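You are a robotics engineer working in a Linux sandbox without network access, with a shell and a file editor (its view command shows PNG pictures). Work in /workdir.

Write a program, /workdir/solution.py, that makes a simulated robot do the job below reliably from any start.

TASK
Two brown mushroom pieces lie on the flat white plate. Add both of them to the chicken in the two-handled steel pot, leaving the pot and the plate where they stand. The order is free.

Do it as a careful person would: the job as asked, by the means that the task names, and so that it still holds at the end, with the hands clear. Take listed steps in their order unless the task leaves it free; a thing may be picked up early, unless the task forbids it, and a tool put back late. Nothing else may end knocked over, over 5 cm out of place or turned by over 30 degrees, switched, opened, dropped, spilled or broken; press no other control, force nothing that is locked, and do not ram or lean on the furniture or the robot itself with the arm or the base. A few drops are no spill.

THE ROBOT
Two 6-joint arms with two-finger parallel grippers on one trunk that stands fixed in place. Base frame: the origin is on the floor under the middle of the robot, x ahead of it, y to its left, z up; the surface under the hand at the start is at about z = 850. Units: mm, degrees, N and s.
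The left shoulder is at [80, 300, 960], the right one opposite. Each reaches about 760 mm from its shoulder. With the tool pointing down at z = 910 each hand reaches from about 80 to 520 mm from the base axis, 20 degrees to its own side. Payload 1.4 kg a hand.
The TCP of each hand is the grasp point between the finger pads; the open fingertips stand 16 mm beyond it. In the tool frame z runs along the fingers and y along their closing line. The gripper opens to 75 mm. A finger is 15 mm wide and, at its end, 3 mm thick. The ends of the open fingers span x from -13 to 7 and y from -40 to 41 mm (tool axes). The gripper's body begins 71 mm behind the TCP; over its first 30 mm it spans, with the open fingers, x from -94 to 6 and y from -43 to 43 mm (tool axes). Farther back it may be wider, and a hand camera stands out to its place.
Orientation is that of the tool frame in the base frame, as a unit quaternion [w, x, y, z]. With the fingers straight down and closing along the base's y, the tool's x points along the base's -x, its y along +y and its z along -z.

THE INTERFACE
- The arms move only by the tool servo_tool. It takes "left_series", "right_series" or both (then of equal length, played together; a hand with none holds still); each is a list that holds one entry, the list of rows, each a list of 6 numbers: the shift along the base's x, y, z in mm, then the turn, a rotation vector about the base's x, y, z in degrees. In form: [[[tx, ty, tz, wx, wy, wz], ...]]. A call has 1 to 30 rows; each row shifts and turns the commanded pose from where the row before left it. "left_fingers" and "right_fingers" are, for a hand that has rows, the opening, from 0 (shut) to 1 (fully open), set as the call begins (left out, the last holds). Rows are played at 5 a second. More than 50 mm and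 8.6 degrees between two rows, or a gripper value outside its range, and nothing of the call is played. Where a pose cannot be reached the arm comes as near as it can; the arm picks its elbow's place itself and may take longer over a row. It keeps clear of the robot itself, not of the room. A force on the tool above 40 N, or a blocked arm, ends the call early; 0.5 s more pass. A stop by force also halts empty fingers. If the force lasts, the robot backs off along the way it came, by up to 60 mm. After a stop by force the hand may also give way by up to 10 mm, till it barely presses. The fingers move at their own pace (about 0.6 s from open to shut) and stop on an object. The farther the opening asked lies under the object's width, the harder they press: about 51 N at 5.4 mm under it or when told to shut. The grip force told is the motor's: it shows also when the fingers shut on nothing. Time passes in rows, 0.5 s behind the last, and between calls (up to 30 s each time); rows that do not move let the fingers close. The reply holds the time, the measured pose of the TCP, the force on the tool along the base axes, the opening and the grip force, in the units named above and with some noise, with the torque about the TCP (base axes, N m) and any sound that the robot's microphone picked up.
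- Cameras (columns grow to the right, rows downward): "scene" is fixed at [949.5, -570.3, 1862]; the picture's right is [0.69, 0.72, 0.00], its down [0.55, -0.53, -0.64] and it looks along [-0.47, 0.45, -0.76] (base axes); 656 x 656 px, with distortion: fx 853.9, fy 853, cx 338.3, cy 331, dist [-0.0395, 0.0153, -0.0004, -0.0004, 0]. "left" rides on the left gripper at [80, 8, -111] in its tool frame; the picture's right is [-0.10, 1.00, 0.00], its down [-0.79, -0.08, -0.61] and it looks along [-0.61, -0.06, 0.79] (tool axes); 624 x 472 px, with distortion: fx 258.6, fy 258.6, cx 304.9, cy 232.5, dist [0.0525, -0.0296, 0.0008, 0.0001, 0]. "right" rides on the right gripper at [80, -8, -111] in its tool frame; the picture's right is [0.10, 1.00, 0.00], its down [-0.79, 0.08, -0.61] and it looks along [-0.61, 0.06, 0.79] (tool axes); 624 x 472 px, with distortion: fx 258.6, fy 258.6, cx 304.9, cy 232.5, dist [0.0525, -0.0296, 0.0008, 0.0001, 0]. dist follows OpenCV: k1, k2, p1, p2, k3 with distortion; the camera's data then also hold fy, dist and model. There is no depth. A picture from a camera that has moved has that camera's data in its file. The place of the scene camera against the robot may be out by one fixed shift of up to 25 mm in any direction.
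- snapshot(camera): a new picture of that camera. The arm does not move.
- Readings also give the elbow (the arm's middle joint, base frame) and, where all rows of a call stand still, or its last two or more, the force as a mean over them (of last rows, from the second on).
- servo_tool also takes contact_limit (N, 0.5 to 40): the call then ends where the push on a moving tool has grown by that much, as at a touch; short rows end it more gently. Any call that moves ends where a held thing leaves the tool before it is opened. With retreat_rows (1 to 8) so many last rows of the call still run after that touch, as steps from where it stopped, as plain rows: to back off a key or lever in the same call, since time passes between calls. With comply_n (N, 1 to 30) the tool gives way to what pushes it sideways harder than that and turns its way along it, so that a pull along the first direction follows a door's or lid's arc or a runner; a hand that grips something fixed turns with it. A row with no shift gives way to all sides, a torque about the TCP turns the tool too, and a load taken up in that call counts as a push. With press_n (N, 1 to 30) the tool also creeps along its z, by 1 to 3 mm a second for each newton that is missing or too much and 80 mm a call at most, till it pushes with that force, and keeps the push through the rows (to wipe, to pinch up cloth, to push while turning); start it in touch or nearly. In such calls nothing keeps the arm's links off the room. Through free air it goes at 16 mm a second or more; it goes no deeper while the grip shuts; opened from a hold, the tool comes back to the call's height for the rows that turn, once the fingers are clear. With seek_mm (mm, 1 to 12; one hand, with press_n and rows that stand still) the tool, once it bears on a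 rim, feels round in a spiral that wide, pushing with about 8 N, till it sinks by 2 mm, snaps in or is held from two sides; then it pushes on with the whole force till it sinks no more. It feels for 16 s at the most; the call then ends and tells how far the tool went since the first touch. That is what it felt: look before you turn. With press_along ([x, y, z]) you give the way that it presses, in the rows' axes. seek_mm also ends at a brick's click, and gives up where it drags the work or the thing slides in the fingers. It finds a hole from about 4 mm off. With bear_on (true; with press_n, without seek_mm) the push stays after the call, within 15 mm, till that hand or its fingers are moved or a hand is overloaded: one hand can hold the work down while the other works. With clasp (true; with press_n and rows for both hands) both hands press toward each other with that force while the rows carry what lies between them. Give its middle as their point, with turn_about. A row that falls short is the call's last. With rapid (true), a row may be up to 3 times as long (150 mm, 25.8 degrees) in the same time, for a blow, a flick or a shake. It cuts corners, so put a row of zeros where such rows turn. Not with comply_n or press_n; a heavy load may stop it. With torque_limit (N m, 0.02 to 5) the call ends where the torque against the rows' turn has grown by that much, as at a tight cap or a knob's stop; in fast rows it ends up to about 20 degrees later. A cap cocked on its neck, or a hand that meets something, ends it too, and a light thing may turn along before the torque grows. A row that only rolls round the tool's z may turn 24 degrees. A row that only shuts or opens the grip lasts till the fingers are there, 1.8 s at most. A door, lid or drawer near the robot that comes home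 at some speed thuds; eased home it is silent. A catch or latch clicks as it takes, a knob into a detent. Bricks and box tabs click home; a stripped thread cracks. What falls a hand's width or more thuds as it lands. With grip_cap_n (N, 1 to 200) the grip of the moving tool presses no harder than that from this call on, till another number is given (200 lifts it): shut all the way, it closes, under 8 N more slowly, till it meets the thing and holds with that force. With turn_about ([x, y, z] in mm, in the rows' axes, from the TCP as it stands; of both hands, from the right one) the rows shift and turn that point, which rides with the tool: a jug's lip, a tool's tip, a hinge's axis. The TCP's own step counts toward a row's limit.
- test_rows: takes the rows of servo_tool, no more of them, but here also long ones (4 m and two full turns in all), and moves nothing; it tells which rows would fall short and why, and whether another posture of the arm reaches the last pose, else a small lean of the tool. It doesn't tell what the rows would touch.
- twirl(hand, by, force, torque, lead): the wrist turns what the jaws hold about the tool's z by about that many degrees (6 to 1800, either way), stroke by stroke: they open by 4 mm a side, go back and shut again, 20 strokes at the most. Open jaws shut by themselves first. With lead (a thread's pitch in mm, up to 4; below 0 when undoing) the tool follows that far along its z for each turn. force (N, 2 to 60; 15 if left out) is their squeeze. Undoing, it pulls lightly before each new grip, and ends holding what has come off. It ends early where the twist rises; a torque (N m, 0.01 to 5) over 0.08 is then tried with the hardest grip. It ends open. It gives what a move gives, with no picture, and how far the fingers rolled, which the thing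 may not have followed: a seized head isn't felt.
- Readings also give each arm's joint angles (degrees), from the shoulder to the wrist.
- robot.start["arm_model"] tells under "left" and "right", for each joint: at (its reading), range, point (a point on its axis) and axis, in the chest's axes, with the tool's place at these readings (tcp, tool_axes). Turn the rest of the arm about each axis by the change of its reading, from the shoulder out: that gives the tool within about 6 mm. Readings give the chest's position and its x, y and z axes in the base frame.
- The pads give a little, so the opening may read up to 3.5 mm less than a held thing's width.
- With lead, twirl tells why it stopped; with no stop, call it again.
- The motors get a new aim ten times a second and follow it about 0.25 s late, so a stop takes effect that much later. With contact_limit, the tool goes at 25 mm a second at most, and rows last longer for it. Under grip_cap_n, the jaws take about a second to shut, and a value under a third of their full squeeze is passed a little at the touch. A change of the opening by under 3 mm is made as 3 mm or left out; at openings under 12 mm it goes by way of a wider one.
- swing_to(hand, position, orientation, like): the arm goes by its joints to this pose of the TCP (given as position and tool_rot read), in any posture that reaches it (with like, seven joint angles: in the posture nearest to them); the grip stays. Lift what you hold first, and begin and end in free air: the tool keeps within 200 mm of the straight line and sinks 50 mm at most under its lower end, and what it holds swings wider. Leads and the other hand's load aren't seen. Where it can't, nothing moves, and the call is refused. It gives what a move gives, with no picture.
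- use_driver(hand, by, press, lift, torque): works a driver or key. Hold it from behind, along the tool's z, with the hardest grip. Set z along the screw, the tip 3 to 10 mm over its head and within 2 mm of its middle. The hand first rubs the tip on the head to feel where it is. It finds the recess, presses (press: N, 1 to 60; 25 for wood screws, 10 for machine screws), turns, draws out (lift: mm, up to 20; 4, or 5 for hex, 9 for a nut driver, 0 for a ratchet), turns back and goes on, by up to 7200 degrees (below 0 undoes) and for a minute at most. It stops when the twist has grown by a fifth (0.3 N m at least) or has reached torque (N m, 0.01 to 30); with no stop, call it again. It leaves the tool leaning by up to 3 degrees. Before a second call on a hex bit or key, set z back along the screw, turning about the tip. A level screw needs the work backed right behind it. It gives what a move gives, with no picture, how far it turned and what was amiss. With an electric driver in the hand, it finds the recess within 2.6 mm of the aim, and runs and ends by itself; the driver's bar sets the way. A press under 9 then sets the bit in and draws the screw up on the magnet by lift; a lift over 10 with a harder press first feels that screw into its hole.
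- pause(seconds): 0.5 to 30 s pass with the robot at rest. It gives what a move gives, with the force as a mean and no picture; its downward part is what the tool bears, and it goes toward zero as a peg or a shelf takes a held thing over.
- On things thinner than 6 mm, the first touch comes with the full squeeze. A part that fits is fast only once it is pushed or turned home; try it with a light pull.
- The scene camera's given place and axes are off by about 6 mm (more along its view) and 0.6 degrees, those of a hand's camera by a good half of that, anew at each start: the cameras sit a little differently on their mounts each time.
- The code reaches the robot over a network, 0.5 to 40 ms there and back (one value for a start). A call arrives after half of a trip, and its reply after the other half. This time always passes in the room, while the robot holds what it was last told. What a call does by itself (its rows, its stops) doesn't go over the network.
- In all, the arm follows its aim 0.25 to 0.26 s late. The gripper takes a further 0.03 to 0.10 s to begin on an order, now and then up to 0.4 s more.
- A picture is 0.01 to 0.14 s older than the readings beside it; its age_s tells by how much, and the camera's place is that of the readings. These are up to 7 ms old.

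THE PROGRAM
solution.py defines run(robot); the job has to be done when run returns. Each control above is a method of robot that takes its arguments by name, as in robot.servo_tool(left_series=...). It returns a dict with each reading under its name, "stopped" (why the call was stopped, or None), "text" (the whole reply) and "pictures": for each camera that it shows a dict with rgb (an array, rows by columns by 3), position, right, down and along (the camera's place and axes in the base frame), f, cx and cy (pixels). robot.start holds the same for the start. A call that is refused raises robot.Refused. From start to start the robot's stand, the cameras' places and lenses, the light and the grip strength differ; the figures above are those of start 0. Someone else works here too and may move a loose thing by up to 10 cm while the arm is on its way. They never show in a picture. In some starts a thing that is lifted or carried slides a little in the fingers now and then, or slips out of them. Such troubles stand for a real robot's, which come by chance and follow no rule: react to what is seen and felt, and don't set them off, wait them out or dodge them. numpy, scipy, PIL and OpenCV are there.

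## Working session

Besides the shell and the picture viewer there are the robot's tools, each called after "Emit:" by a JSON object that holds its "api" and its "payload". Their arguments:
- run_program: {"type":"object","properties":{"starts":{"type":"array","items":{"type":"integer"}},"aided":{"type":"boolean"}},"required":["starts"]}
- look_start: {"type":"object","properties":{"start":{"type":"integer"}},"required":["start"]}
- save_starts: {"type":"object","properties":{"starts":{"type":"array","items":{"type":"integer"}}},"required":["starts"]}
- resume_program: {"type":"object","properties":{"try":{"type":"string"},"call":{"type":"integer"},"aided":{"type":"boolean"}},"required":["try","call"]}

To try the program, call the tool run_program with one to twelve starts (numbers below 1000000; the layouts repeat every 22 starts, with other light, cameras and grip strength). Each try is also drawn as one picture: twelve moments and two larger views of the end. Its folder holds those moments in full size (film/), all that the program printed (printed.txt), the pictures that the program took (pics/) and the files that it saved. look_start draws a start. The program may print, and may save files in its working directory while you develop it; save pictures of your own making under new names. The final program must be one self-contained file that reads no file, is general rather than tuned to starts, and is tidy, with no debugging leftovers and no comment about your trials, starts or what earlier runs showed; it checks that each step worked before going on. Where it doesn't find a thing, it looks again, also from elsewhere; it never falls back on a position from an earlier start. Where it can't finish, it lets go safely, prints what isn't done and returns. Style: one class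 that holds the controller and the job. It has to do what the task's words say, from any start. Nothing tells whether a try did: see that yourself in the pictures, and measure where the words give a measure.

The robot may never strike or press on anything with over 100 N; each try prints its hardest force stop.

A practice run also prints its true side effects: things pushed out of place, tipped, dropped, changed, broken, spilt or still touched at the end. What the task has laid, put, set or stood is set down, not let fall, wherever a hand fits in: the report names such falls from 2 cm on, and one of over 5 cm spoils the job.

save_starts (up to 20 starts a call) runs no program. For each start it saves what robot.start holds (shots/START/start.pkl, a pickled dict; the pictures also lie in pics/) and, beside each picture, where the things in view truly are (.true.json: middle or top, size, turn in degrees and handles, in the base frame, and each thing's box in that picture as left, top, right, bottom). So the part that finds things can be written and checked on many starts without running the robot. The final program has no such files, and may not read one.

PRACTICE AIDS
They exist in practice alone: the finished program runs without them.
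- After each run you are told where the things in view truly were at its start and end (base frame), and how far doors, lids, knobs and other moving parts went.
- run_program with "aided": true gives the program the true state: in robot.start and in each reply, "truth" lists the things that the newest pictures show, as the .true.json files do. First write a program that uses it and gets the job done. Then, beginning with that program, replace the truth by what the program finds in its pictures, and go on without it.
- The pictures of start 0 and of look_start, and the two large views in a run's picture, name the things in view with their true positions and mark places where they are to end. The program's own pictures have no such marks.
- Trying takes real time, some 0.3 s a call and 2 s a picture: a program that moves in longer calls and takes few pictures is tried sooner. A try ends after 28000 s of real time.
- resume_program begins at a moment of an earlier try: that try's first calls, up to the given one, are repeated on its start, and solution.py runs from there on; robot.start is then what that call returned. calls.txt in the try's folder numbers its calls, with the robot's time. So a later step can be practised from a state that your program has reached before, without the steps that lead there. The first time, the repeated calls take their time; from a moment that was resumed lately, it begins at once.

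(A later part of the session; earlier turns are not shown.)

```bash
cd /workdir && ls runs/005_start0; cut -c1-190 runs/005_start0/log.txt
```

```text
calls.txt
film
film.png
heaps.pkl
log.txt
pics
printed.txt
solution.py
  t5.1 move [ 391.3 -303.9 1000. ] [ 0.   0.6 -0.6] miss [ 1.9 -0.9 -5.2] [ 0.  -3.4  0. ] F [ 0.8 -0.1 -1.3] w 74.9
  t10.6 fingers 0.0 -> 0.5 0.0 tip [ 393.3 -304.7  995.2]
  t13.0 move [ 449.3 -183.5 1010. ] [16.7 27.   0. ] miss [-2.9  1.1  0.1] [-0.3  0.2  0.1] F [-1.2 -0.1 -1.1] w 0.5
  look 0 err [0. 0. 0.] [0. 0. 0.] [array([432.4,  91. ]), array([437.4, 150.2])]
  t15.5 move [ 463.9 -167.1 1045. ] [ 45.8  27.  -11.1] miss [0.8 1.1 4.7] [ 1.  -0.5 -0.1] F [-2.5 -1.7 -1.8] w 0.5
  look 1 err [ 0.1 -0.1 -0.1] [-0.2 -0.3  0.3] [array([ 495.5, -116.2]), array([430.9,  89.6]), array([436.1, 148.8])]
  t18.0 move [ 497.1 -172.  1045. ] [ 71.9  29.  -21.8] miss [-2.6 -2.4  3.5] [ 0.1 -0.2 -0.2] F [-1.3 -0.3 -0.2] w 0.5
  look 2 err [ 0.2 -0.  -0.2] [-0.4 -0.5 -0.1] [array([434.7,  88.7]), array([440.7, 148.6])]
  t20.5 move [ 506.6 -168.9 1045. ] [ 95.   29.  -27.9] miss [ 2.3  0.5 -8.6] [-0.5  0.6 -0.1] F [4.7 2.  2.3] w 0.5
  look 3 err [ 0.2  0.1 -0.3] [-0.4 -0.4 -0.3] [array([434.7,  89.3])]
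  t24.8 move [ 470.3 -154.5 1045. ] [18.2 29.   0. ] miss [2.4 2.1 1.4] [-1.1 -0.2  0.6] F [4.7 1.9 2. ] w 0.5
  look 4 err [-0.4 -0.6 -0.3] [-0.1 -0.9  0.5] [array([433. ,  91.2]), array([438.3, 151.7])]
  t27.9 move [ 487.7 -143.5 1045. ] [-25.6  29.   18.2] miss [-2.7 -1.6  1.2] [-0.3 -0.3 -0. ] F [3.2 1.4 1.6] w 0.5
  look 5 err [-1.  -0.6 -0.5] [-0.3 -1.   0.6] []
  t30.5 move [ 454.5 -138.6 1045. ] [ 6.8 29.   4.8] miss [-0.2  1.2 -2.4] [ 0.8  0.8 -0.9] F [3.8 0.7 1.3] w 0.5
  look 6 err [ 0.2 -0.8 -0.2] [-0.3 -0.8  0.5] [array([431.2,  90.3]), array([436. , 149.7])]
POT [ 565.6 -132.7  952.7] 98.3 unseen 0.39
  t34.0 fingers 75.0 -> 74.9 0.2 tip [ 455.  -138.1 1043.8]
  t36.7 move [ 376.1   32.3 1015.7] [46.4 27.   0. ] miss [ 1.8 -1.7  5.2] [ 0.2 -0.9 -0.3] F [-4.4 -4.8 -3.2] w 74.9
  look 7 err [ 1.7 -0.3  0.4] [-0.4 -0.1  2.2] [array([419.8,  94.2]), array([422.9, 154.4])]
  locate [422.   94.8 860. ] [26.7 37.8]
  locate [425.1 155.6 860.4] [15.6 35. ]
GRASP [422.   94.8 860. ] [75.5 30.   0. ] breadth 26.7
  t39.3 fingers 50.7 -> 51.0 0.0 tip [ 379.5   31.5 1019.5]
  t41.6 move [407.6  39.2 990.7] [75.5 30.   0. ] miss [-4.4 -0.3  3. ] [-0.1 -0.1  0.4] F [-4.2 -2.5 -3. ] w 51.0
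  t43.1 move [407.6  39.2 950.5] [75.5 30.   0. ] miss [3.3 1.3 0.5] [-0.1 -0.1  0.3] F [-0.9 -0.2  0.1] w 51.0
  look 8 err [ 1.8 -0.6  0.4] [ 0.4 -0.6  1.9] [array([419.9,  91.4]), array([423.6, 153.4])]
  locate [420.8  94.7 860.7] [26.8 38.9]
  t44.8 move [413.9  68.  911.2] [75.5 30.   0. ] miss [-2.2 -3.5  0.4] [0.1 0.4 0.1] F [-4.2 -3.9 -2.2] w 51.0
  look 9 err [ 1.8 -0.9  0.5] [1.  0.1 2.3] [array([416.6,  93.9]), array([419.8, 157.8])]
  locate [418.   96.6 861.5] [26.9 40.5]
  t46.5 move [415.9  88.4 881. ] [75.5 30.   0. ] miss [-0.1 -1.   0.1] [0.2 0.5 0.1] F [-2.8 -4.4 -1.3] w 51.0
  look 10 err [ 1.7 -0.4  0.6] [0.7 0.9 2.9] [array([415.3,  94.5]), array([418.2, 157. ])]
  locate [415.5  95.5 861.9] [27.  40.9]
  t48.1 move [414.9  93.1 871.4] [75.5 30.   0. ] miss [2.8 3.6 2.1] [ 0.3 -0.8  0.2] F [1.1 0.1 1.9] w 51.0
  t49.4 move [414.9  93.1 871.4] [75.5 30.   0. ] miss [ 0.9  1.1 -2.7] [-0.1 -0.2 -0.2] F [1.6 1.7 1.1] w 51.0
  t50.7 move [414.9  93.1 857.4] [75.5 30.   0. ] miss [-1.3 -1.3  3.6] [-0.6  0.2 -0.1] F [5.1 4.  7.2] w 51.0
  t54.3 fingers 0.0 -> 25.0 2.1 tip [412.3  95.4 860.6]
  t56.3 move [412.3  95.4 910.6] [75.1 30.3  0.7] miss [ -0.5  -4.4 -14.4] [-1.5  0.7  0. ] F [-1.3 -1.5 -1.5] w 25.0
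SPOT [535.6 -90.2 912.4] [-30.   42.5 -40.3] [37.9 30.   0. ] overhang 5.7 w 25.0
  t58.6 move [ 411.8   91.  1005.7] [74.9 28.7  1. ] miss [ 2.  -0.1 -0. ] [ 1.9 -2.  -0.5] F [ 2.2  1.4 -0.4] w 25.0
  t61.3 move [535.6 -90.2 990.7] [37.9 30.   0. ] miss [-1.5  3.2  8.6] [ 0.4 -0.9  0.5] F [1.7 1.8 0.9] w 25.0
  look 11 err [-0.5  0.3 -0.2] [0.2 0.7 3.1] [array([419.1, 156.9])]
  look 12 err [-0.5  0.3 -0. ] [0.1 0.7 3. ] [array([419.2, 157. ])]
  t64.2 move [ 449.3 -183.3 1015.7] [16.7 27.   0. ] miss [ 2.2 -0.1 -4.9] [0.3 0.7 0.2] F [3.6 1.  2.8] w 25.0
  look 13 err [-2.4  0.4  0.3] [0.4 0.9 3.2] [array([417.9, 154.3])]
  t66.8 move [ 457.  -163.4 1045. ] [ 46.6  27.  -11.1] miss [-1.7 -3.7  4.3] [ 0.3 -0.8 -1.1] F [-3.4 -2.4 -2.7] w 25.0
  look 14 err [-0.5 -1.   0.6] [0.1 1.1 2.9] [array([ 493.2, -111.1]), array([418.3, 154. ])]
  t69.4 move [ 490.3 -167.8 1045. ] [ 72.7  29.  -21.8] miss [ 0.5 -1.   2.9] [-0.3 -0.3 -0.2] F [-4.7 -2.7 -3. ] w 25.0
  look 15 err [0.4 0.1 0.7] [-0.   1.   2.8] [array([419.7, 155.5])]
  t71.7 move [ 499.7 -164.5 1045. ] [ 95.8  29.  -27.9] miss [ 0.9  1.9 -7.8] [-0.5  0.9  0.1] F [4.  1.6 1.3] w 25.0
  look 16 err [0.8 1.4 0.1] [-0.2  1.1  2.7] []
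  t76.3 move [ 463.2 -150.7 1045. ] [19. 29.  0.] miss [0.2 2.  0.3] [-1.2 -0.2  0.4] F [3.7 1.5 2.3] w 25.0
  look 17 err [-1.9 -0.3  0.7] [-0.   1.   3.2] [array([418.2, 154.3])]
  t79.5 move [ 480.5 -139.4 1045. ] [-24.8  29.   18.2] miss [-1.7 -2.9  7.8] [-0.1 -0.8 -0.1] F [-3.7  0.4 -1.3] w 25.0
  look 18 err [-3.2 -0.4 -0.2] [0.  0.7 3.2] []
  t82.2 move [ 447.2 -135.  1045. ] [ 7.6 29.   4.8] miss [ 2.2  0.5 -6.8] [ 0.4  1.  -1.2] F [5.5 2.4 3.4] w 25.0
  look 19 err [-1.9 -1.8 -0. ] [0.2 1.1 2.9] [array([418.4, 154.1])]
POT [ 559.9 -128.5  950.2] 97.2 unseen 0.43
SPOT [528.1 -88.2 912.1] [-31.8  40.2 -38.1] [45.4 30.   0. ] overhang 5.7 w 25.0
  t86.5 move [528.1 -88.2 988.2] [45.4 30.   0. ] miss [-1.3 -4.1  7. ] [ 0.1 -1.  -0.3] F [-3.8 -2.2 -2. ] w 25.0
  look 20 err [ 1.4 -2.   0.2] [0.1 0.6 2.8] [array([418.9, 156.7])]
  t89.6 move [528.1 -88.2 934.1] [45.4 30.   0. ] miss [-0.8  3.3 -8.7] [-0.3  0.8  0.6] F [ 3.3  1.7 -0.1] w 20.8
  look 21 err [ 0.7 -1.   0.1] [0.4 0.5 2.9] [array([418.6, 160.7])]
  t91.4 move [528.1 -88.2 912.1] [45.4 30.   0. ] miss [-0.9  2.9 -1.6] [0.2 0.3 0.5] F [5.7 2.1 0.8] w 21.3
  t92.7 move [528.1 -88.2 912.1] [45.4 30.   0. ] miss [-0.2  0.9 -0.3] [-0.1  0.1  0.2] F [4.8 2.  1.1] w 21.3
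  t93.8 fingers 33.3 -> 33.3 0.1 tip [527.5 -88.  912.2]
  t96.0 move [ 527.5  -88.  1003.2] [45.5 30.1 -0.1] miss [1.1 0.  8.5] [ 0.4 -1.  -0. ] F [-5.5 -2.6 -3.4] w 33.3
  t98.7 fingers 0.0 -> 0.0 3.1 tip [ 528.8  -88.5 1007.1]
  t99.6 fingers 0.0 -> 0.0 2.9 tip [ 528.8  -88.6 1007.1]
  look 22 err [ 0.7 -0.2 -0. ] [0.2 0.5 3. ] [array([419. , 156.4])]
  t101.8 move [ 455.9 -164.2 1045.2] [ 46.6  27.  -11.1] miss [ 3.7  2.4 -0.7] [ 0.6  0.  -0.1] F [4.7 1.9 2.4] w 0.0
  look 23 err [ 0.1 -0.3  0.9] [0.6 1.5 3.4] [array([ 492.4, -111.5]), array([417.7, 159.2])]
  t104.4 move [ 489.1 -168.6 1045.2] [ 72.7  29.  -21.8] miss [-4.5 -3.   0.1] [-0.5  0.4 -0.2] F [3.  1.3 1.2] w 0.0
  look 24 err [ 1.3 -0.8  0.3] [0.4 1.6 3. ] [array([ 478.3, -121.4]), array([417.8, 160.3])]
  t107.1 move [ 498.6 -165.4 1045.2] [ 95.8  29.  -27.9] miss [ 0.2 -0.2 -2.2] [ 0.1 -0.1  0. ] F [4.  1.9 1.5] w 0.0
  look 25 err [ 1.4  0.6 -0.5] [0.3 1.5 2.9] []
  t111.7 move [ 462.1 -151.5 1045.2] [18.9 29.   0. ] miss [3.2 0.5 0.7] [-1.1 -0.2  0.3] F [2.8 1.  0.1] w 0.0
  look 26 err [-0.7 -1.3  1.4] [0.4 1.6 3.5] [array([417.5, 159.2])]
  t115.0 move [ 479.4 -140.2 1045.2] [-24.9  29.   18.2] miss [-2.1 -1.   4.2] [-0.1 -0.3 -0. ] F [-0.6 -0.2 -1.8] w 0.0
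  look 27 err [-2.2 -1.9  0.3] [0.5 1.2 3.5] []
  t117.6 move [ 446.1 -135.8 1045.2] [ 7.5 29.   4.8] miss [ 1.8  1.4 -4.2] [ 0.6  0.4 -0.6] F [4.2 1.  2.9] w 0.0
  look 28 err [-0.9 -3.2  1.1] [0.5 1.5 3.1] [array([417.9, 158.1])]
POT [ 559.4 -128.5  950.5] 96.7 unseen 0.38
GROWTH 15.8
  t120.9 fingers 75.0 -> 74.9 0.1 tip [ 448.4 -136.6 1041.7]
  t123.8 move [ 368.6   95.1 1013.5] [52. 27.  0.] miss [ 2.3 -0.7  9.7] [ 0.9 -1.1 -0.3] F [-3.3 -6.1 -3. ] w 74.9
  look 29 err [ 0.6 -0.6 -0.4] [0.4 0.6 3.1] [array([417.9, 157.9])]
  locate [417.1 156.6 864.7] [15. 35.]
GRASP [417.1 156.6 864.7] [80. 30.  0.] breadth 15.3
  t127.3 fingers 39.3 -> 39.0 0.0 tip [ 370.7   98.3 1013.5]
  t129.6 move [407.1 100.  988.5] [80. 30.  0.] miss [-2.7 -0.2  0.4] [ 0.   0.1 -0.2] F [4.7 4.9 2.2] w 39.0
  t131.2 move [407.1 100.  955.2] [80. 30.  0.] miss [-0.7 -1.  -3.2] [-0.2  0.3  0.2] F [9.5 9.3 3.2] w 39.0
  look 30 err [0.9 0.4 0. ] [1.  0.5 3.1] [array([418. , 156.2])]
  locate [416.9 155.8 864.7] [14.8 35.3]
  t133.1 move [412.1 128.8 915.2] [80. 30.  0.] miss [ 1.1 -0.4 11.9] [ 0.9 -0.5  0.6] F [-2.8 -4.4 -0.4] w 39.0
  look 31 err [1.  0.2 0.1] [0.9 0.5 3.2] [array([416.8, 157. ])]
  locate [416.4 155.5 864.9] [14.9 35.9]
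  t134.9 move [415.  147.2 884.4] [80. 30.  0.] miss [-0.2 -2.6 -0.4] [-0.1  0.1 -0. ] F [-4.1 -4.2 -0.1] w 39.0
  look 32 err [1.2 0.3 0.3] [0.8 0.7 3.3] [array([416.7, 157. ])]
  locate [416.2 155.5 864.8] [15.6 36.3]
  t136.8 move [415.8 153.  874.3] [80. 30.  0.] miss [3.8 2.8 0.2] [ 0.4 -0.1  0.1] F [-5.2 -6.7 -0.9] w 39.0
  t138.1 move [415.8 153.  874.3] [80. 30.  0.] miss [ -1.4  -0.5 -12.1] [-0.6  0.7 -0.1] F [6.  5.9 0.3] w 39.0
  t140.8 move [ 414.4  152.6 1003.5] [79.6 29.3  0.6] miss [-2.2 -2.1 -6.1] [ 7.7 -5.5 -1.4] F [ 1.1  1.4 -0.3] w 39.0
  t141.9 fingers 75.0 -> 74.9 0.0 tip [412.2 150.5 997.5]
  t144.2 move [ 367.5   93.9 1013.5] [52. 27.  0.] miss [ 1.   0.6 10.9] [ 0.6 -0.9 -0.1] F [0.7 0.7 1.2] w 74.9
  look 33 err [ 0.1 -0.5 -1.2] [0.4 0.8 3.4] [array([416.9, 157.6])]
  locate [416.3 156.  864.5] [15.7 36.2]
GRASP [416.3 156.  864.5] [80. 30. -0.] breadth 15.9
  t147.5 fingers 39.9 -> 39.3 0.0 tip [ 367.3   93.4 1026. ]
  t149.8 move [406.3  99.4 988.5] [80. 30. -0.] miss [-1.3  2.3  1.8] [-0.1 -0.9 -0.4] F [-0.9 -0.3  0.9] w 39.3
  t151.4 move [406.3  99.4 955. ] [80. 30. -0.] miss [ -1.1  -2.3 -11.5] [-1.4  1.1 -0. ] F [5.  5.5 1.7] w 39.3
  look 34 err [-0.4  0.8 -0.4] [1.2 0.9 3.5] [array([417.3, 156.8])]
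  locate [416.2 156.2 864.5] [15.6 36.1]
  t153.2 move [411.5 129.1 915. ] [80. 30. -0.] miss [ 0.5 -2.1 12.2] [ 1.1 -0.5  0.4] F [-2.9 -4.8 -1.4] w 39.3
  look 35 err [1.2 0.1 0.1] [1.  0.7 3.3] [array([416.7, 157. ])]
  locate [416.2 156.  864.5] [15.6 35.9]
  t155.1 move [414.7 147.7 884. ] [80. 30. -0.] miss [ 1.7  3.5 -0.5] [ 0.2 -0.1  0.2] F [ -8.2 -10.2  -1.5] w 39.3
  look 36 err [1.1 0.3 0.4] [0.9 0.8 3.3] [array([416.5, 157.1])]
  locate [416.3 156.  864.3] [15.7 36.1]
  t156.7 move [415.8 153.5 873.8] [80. 30. -0.] miss [-1.6 -1.1 -7.3] [-0.4  0.6 -0.1] F [2.2 3.2 1.4] w 39.3
  t158.0 move [415.8 153.5 859.8] [80. 30. -0.] miss [0.9 0.2 3.9] [-0.1  0.2 -0.2] F [1.4 1.4 0.2] w 39.3
  t159.3 move [415.8 153.5 859.8] [80. 30. -0.] miss [0.7 0.4 2.4] [ 0.2 -0.2 -0.3] F [5.4 6.4 3. ] w 39.3
  t160.7 move [415.8 153.5 859.8] [80. 30. -0.] miss [0.7 0.7 2.4] [ 0.4 -0.3 -0.1] F [6.3 7.2 4. ] w 39.3
  t162.0 move [415.8 153.5 859.8] [80. 30. -0.] miss [0.5 0.6 2.2] [ 0.5 -0.3  0.1] F [-1.3 -2.5  1. ] w 39.3
  t163.3 move [415.8 153.5 859.8] [80. 30. -0.] miss [0.3 0.7 2. ] [ 0.3 -0.2  0.1] F [-3.7 -5.2  0.8] w 39.3
  t164.6 move [415.8 153.5 859.8] [80. 30. -0.] miss [0.5 0.6 1.9] [ 0.3 -0.2  0. ] F [-5.2 -5.8 -0.1] w 39.3
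  t168.2 fingers 0.0 -> 14.0 6.2 tip [413.8 154.8 861.2]
  t170.1 move [413.8 154.8 911.2] [80.  30.   0.4] miss [ -0.7  -3.7 -15.7] [-0.6 -0.1 -0.3] F [5.3 5.3 0.7] w 13.8
SPOT [ 551.  -159.1  913.5] [ -8.4 -30.7 -37. ] [16. 30.  0.] overhang 4.0 w 13.8
  t172.5 move [ 413.1  151.1 1003.5] [79.9 29.4  0.1] miss [ 0.3 -2.3 -9. ] [ 7.2 -5.1 -1. ] F [ 1.2  0.8 -1.9] w 13.8
  t176.2 move [ 551.  -159.1  988.5] [16. 30.  0.] miss [-2.5  3.1 13.3] [ 0.3 -1.5  0.4] F [-5.1 -0.9 -1.6] w 13.8
  look 37 err [-0.9 -0.   0.2] [0.2 1.4 3.6] []
  t178.7 move [ 551.  -159.1  935.5] [16. 30.  0.] miss [-0.4 -1.8 -4.7] [-0.9  0.7 -0.4] F [4.9 2.4 1.5] w 13.8
  look 38 err [-1.6 -0.   0.2] [0.3 1.3 3.5] [array([492.4, -98.3])]
  t180.6 move [ 551.  -159.1  913.5] [16. 30.  0.] miss [ 1.4 -0.6 -0.4] [ 0.   0.1 -0.3] F [5.  2.1 1. ] w 13.8
  t181.8 fingers 25.8 -> 25.7 0.1 tip [ 552.5 -159.9  913. ]
  t183.9 move [ 552.5 -159.9 1003.5] [15.6 29.9  0.1] miss [-0.3 -0.6  5.9] [ 0.4 -0.9  0.1] F [-6.2 -1.2 -3.5] w 25.7
  t186.0 fingers 0.0 -> 0.0 39.6 tip [ 552.  -159.4 1007.4]
  t186.9 fingers 0.0 -> 0.0 38.8 tip [ 552.  -159.4 1007.3]
  look 39 err [-0.6 -0.5  0.4] [0.1 1.3 3.5] []
  t189.7 move [ 455.4 -164.2 1045.5] [ 46.6  27.  -11.1] miss [ 4.  -0.5 -4.1] [ 0.2  0.6 -0.5] F [3.2 0.5 0.4] w 0.0
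  look 40 err [ 0.6 -1.4  1.5] [0.4 1.4 3.2] [array([ 493.4, -109.7])]
  t192.4 move [ 488.6 -168.6 1045.5] [ 72.7  29.  -21.8] miss [-3.6 -1.1  1.1] [-0.1  0.1  0.2] F [4.2 1.6 3.5] w 0.0
  look 41 err [0.9 0.1 0.8] [0.2 1.3 3.2] [array([ 478.6, -121.7])]
  t195.0 move [ 498.1 -165.4 1045.5] [ 95.8  29.  -27.9] miss [-0.1  0.6 -0.6] [0.1 0.  0. ] F [ 1.8 -0.3 -0.5] w 0.0
  look 42 err [1.  1.4 0.1] [0.1 1.3 3.1] []
  t199.6 move [ 461.6 -151.5 1045.5] [19. 29. -0.] miss [ 0.7  0.9 -0.6] [-1.1 -0.   0.5] F [2.2 1.4 1. ] w 0.0
  look 43 err [-0.9 -1.1  1.4] [0.1 1.2 3.6] []
  t203.0 move [ 478.9 -140.3 1045.5] [-24.8  29.   18.2] miss [-1.8 -1.   4. ] [-0.  -0.6 -0.3] F [0.2 0.6 0.4] w 0.0
  look 44 err [-2.6 -1.1  0.5] [0.2 1.  3.6] []
  t206.1 move [ 445.6 -135.8 1045.5] [ 7.6 29.   4.8] miss [ 2.6  0.6 -2.8] [ 0.2  0.6 -0.8] F [1.2 0.3 1.2] w 0.0
  look 45 err [-1.3 -2.6  1.1] [0.3 1.3 3.3] []
POT [ 559.5 -128.1  951.1] 96.7 unseen 0.39
GROWTH 17.2
  t209.4 fingers 75.0 -> 74.9 0.0 tip [ 448.7 -137.7 1042.8]
  t212.3 move [ 371.5   64.4 1014.1] [49.5 27.   0. ] miss [-0.  -1.2  6. ] [ 1.  -0.7 -0.3] F [-3.4 -4.5 -2.5] w 74.9
  look 46 err [-0.  -1.5 -0.8] [0.3 0.5 3.3] []
  t214.9 move [ 425.7  -47.  1014.1] [34.7 27.   0. ] miss [-1.4  3.1 -9.2] [-1.2  1.   0.7] F [-0.5  0.9 -0.9] w 74.9
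  look 47 err [-0.4 -2.   0.3] [0.4 0.9 3.5] []
  t217.4 move [ 329.9 -110.4  989. ] [35.1 15.  -0. ] miss [4.2 0.9 4.1] [ 0.7 -1.   0.2] F [2.8 2.2 2.3] w 74.9
  t218.3 fingers 75.0 -> 74.9 0.0 tip [ 334.1 -109.6  993.1]
```

View /workdir/runs/005_start0/film.png

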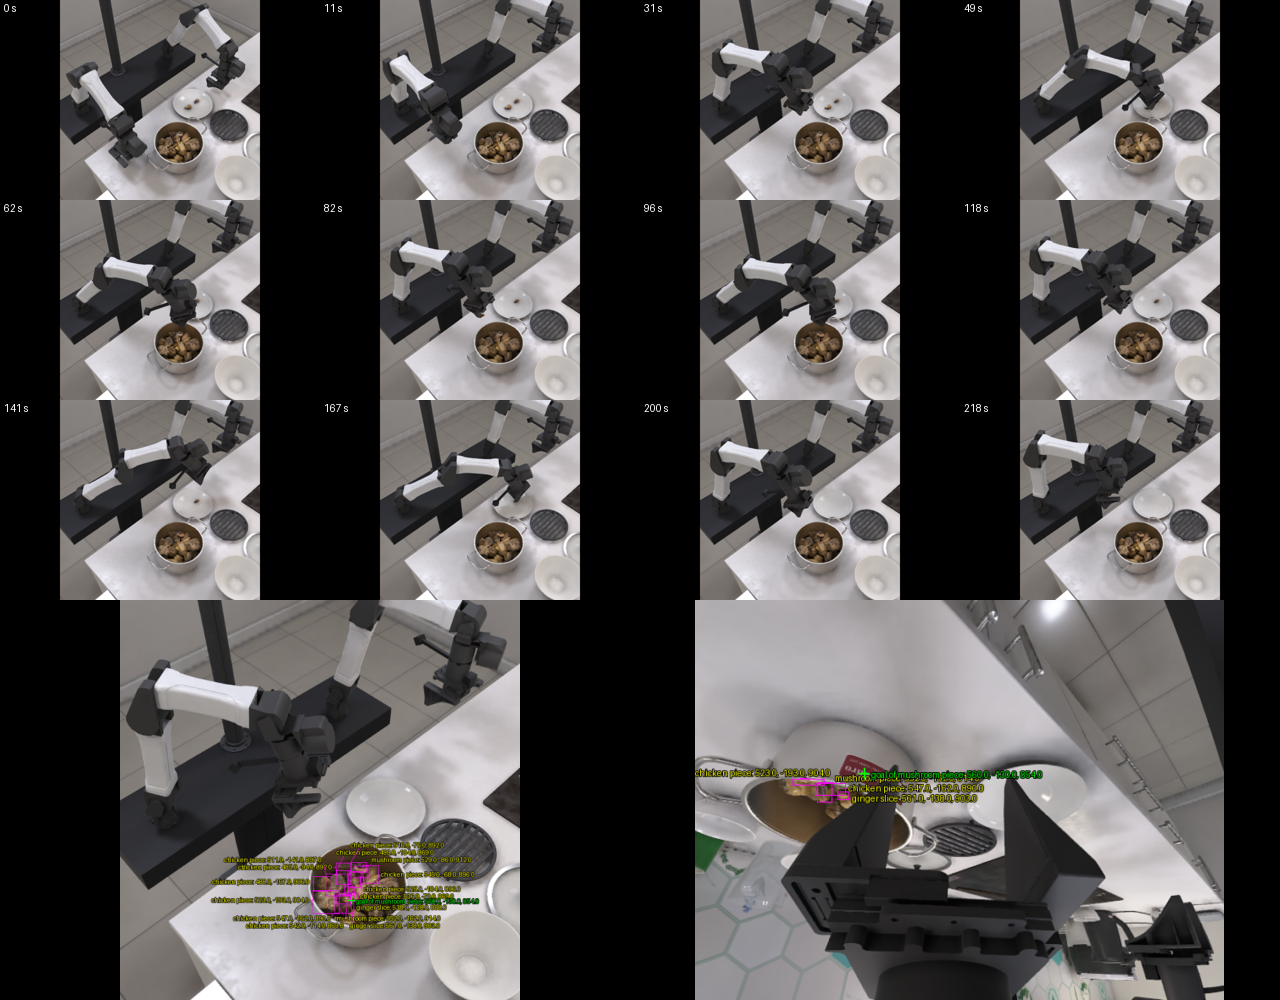

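```bash
cd /workdir && grep -n snapshot runs/005_start0/calls.txt | awk '{print $1,$2,$3,$4}' | tr '\n' ';' | cut -c1-1500; echo; sed -n '28,40p' runs/005_start0/calls.txt | cut -c1-150
```

```text
4:4 10.6 s snapshot;6:6 13.0 s snapshot;8:8 15.5 s snapshot;10:10 18.0 s snapshot;12:12 20.5 s snapshot;14:14 24.8 s snapshot;16:16 28.0 s snapshot;18:18 30.5 s snapshot;21:21 36.7 s snapshot;25:25 43.1 s snapshot;27:27 44.8 s snapshot;29:29 46.6 s snapshot;33:33 50.7 s snapshot;39:39 61.3 s snapshot;40:40 61.6 s snapshot;41:41 62.0 s snapshot;43:43 64.2 s snapshot;45:45 66.8 s snapshot;47:47 69.4 s snapshot;49:49 71.8 s snapshot;51:51 76.3 s snapshot;53:53 79.5 s snapshot;55:55 82.2 s snapshot;57:57 86.5 s snapshot;59:59 89.6 s snapshot;62:62 92.7 s snapshot;67:67 99.6 s snapshot;69:69 101.8 s snapshot;71:71 104.4 s snapshot;73:73 107.1 s snapshot;75:75 111.7 s snapshot;77:77 115.0 s snapshot;79:79 117.6 s snapshot;82:82 123.8 s snapshot;86:86 131.2 s snapshot;88:88 133.1 s snapshot;90:90 134.9 s snapshot;96:96 144.3 s snapshot;100:100 151.4 s snapshot;102:102 153.2 s snapshot;104:104 155.1 s snapshot;112:112 164.6 s snapshot;118:118 176.2 s snapshot;120:120 178.8 s snapshot;122:122 180.6 s snapshot;127:127 186.9 s snapshot;129:129 189.7 s snapshot;131:131 192.4 s snapshot;133:133 195.0 s snapshot;135:135 199.6 s snapshot;137:137 203.0 s snapshot;139:139 206.1 s snapshot;142:142 212.3 s snapshot;144:144 214.9 s snapshot;145:145 215.4 s snapshot;

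28 46.5 s servo_tool
29 46.6 s snapshot
30 48.1 s servo_tool
31 49.4 s servo_tool
32 50.7 s servo_tool
33 50.7 s snapshot
34 53.4 s servo_tool
35 54.3 s servo_tool
36 56.3 s servo_tool
37 58.6 s servo_tool
38 61.3 s servo_tool
39 61.3 s snapshot
40 61.6 s snapshot
```

```bash
cd /workdir && cat > dev/crop.py <<'EOF'
import sys,cv2,numpy as np,os
out=sys.argv[1]; cols=int(sys.argv[2]); fs=sys.argv[3:]
ims=[]
for f in fs:
    im=cv2.imread(f)[::-1,::-1]
    im=cv2.resize(im[205:325,255:405],None,fx=3,fy=3,interpolation=cv2.INTER_CUBIC)
    cv2.putText(im,f.split('/')[-3][3:]+' '+os.path.basename(f)[:3],(5,20),0,0.6,(0,255,255),2); ims.append(im)
while len(ims)%cols: ims.append(np.zeros_like(ims[0]))
cv2.imwrite(out,np.vstack([np.hstack(ims[i:i+cols]) for i in range(0,len(ims),cols)]))
EOF
P=runs/005_start0/pics; python3 dev/crop.py /tmp/m.png 4 $P/{029,033,039,062,104,112,118,122}_right.png
```

```text
[ WARN:0@0.008] global loadsave.cpp:275 findDecoder imread_('runs/005_start0/pics/029_right.png'): can't open/read file: check file path/integrity
Traceback (most recent call last):
  File "/workdir/dev/crop.py", line 5, in <module>
    im=cv2.imread(f)[::-1,::-1]
       ~~~~~~~~~~~~~^^^^^^^^^^^
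TypeError: 'NoneType' object is not subscriptable
```

View /tmp/m.png

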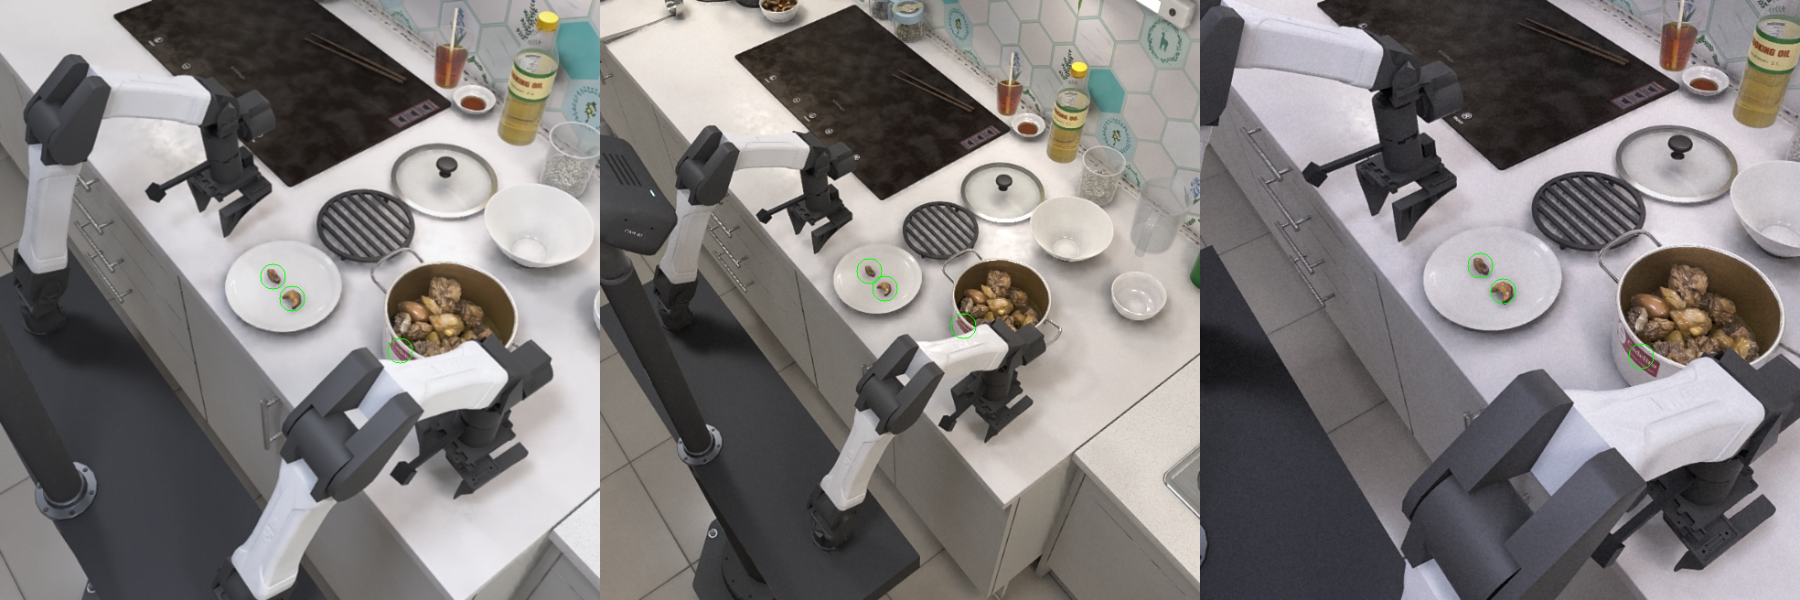

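```bash
cd /workdir && ls runs/005_start0/pics/*.png | xargs -n1 basename | tr '\n' ' '
```

```text
000_left.png 000_right.png 000_scene.png 006_scene.png 008_right.png 010_right.png 013_right.png 015_right.png 018_right.png 020_right.png 023_right.png 027_right.png 032_right.png 034_right.png 036_right.png 041_right.png 049_right.png 050_right.png 051_scene.png 053_right.png 055_right.png 058_right.png 060_right.png 063_right.png 065_right.png 068_right.png 070_right.png 073_right.png 076_right.png 082_right.png 085_right.png 087_right.png 089_right.png 092_right.png 094_right.png 097_right.png 101_right.png 106_right.png 108_right.png 110_right.png 117_right.png 122_right.png 124_right.png 126_right.png 135_right.png 143_right.png 145_right.png 147_right.png 153_right.png 155_right.png 157_right.png 159_right.png 162_right.png 164_right.png 166_right.png 170_right.png 172_right.png 173_scene.png 
```

```bash
cd /workdir && P=runs/005_start0/pics; python3 dev/crop.py /tmp/m.png 4 $P/{036,041,049,076,126,135,143,147}_right.png
```

```text
(no output)
```

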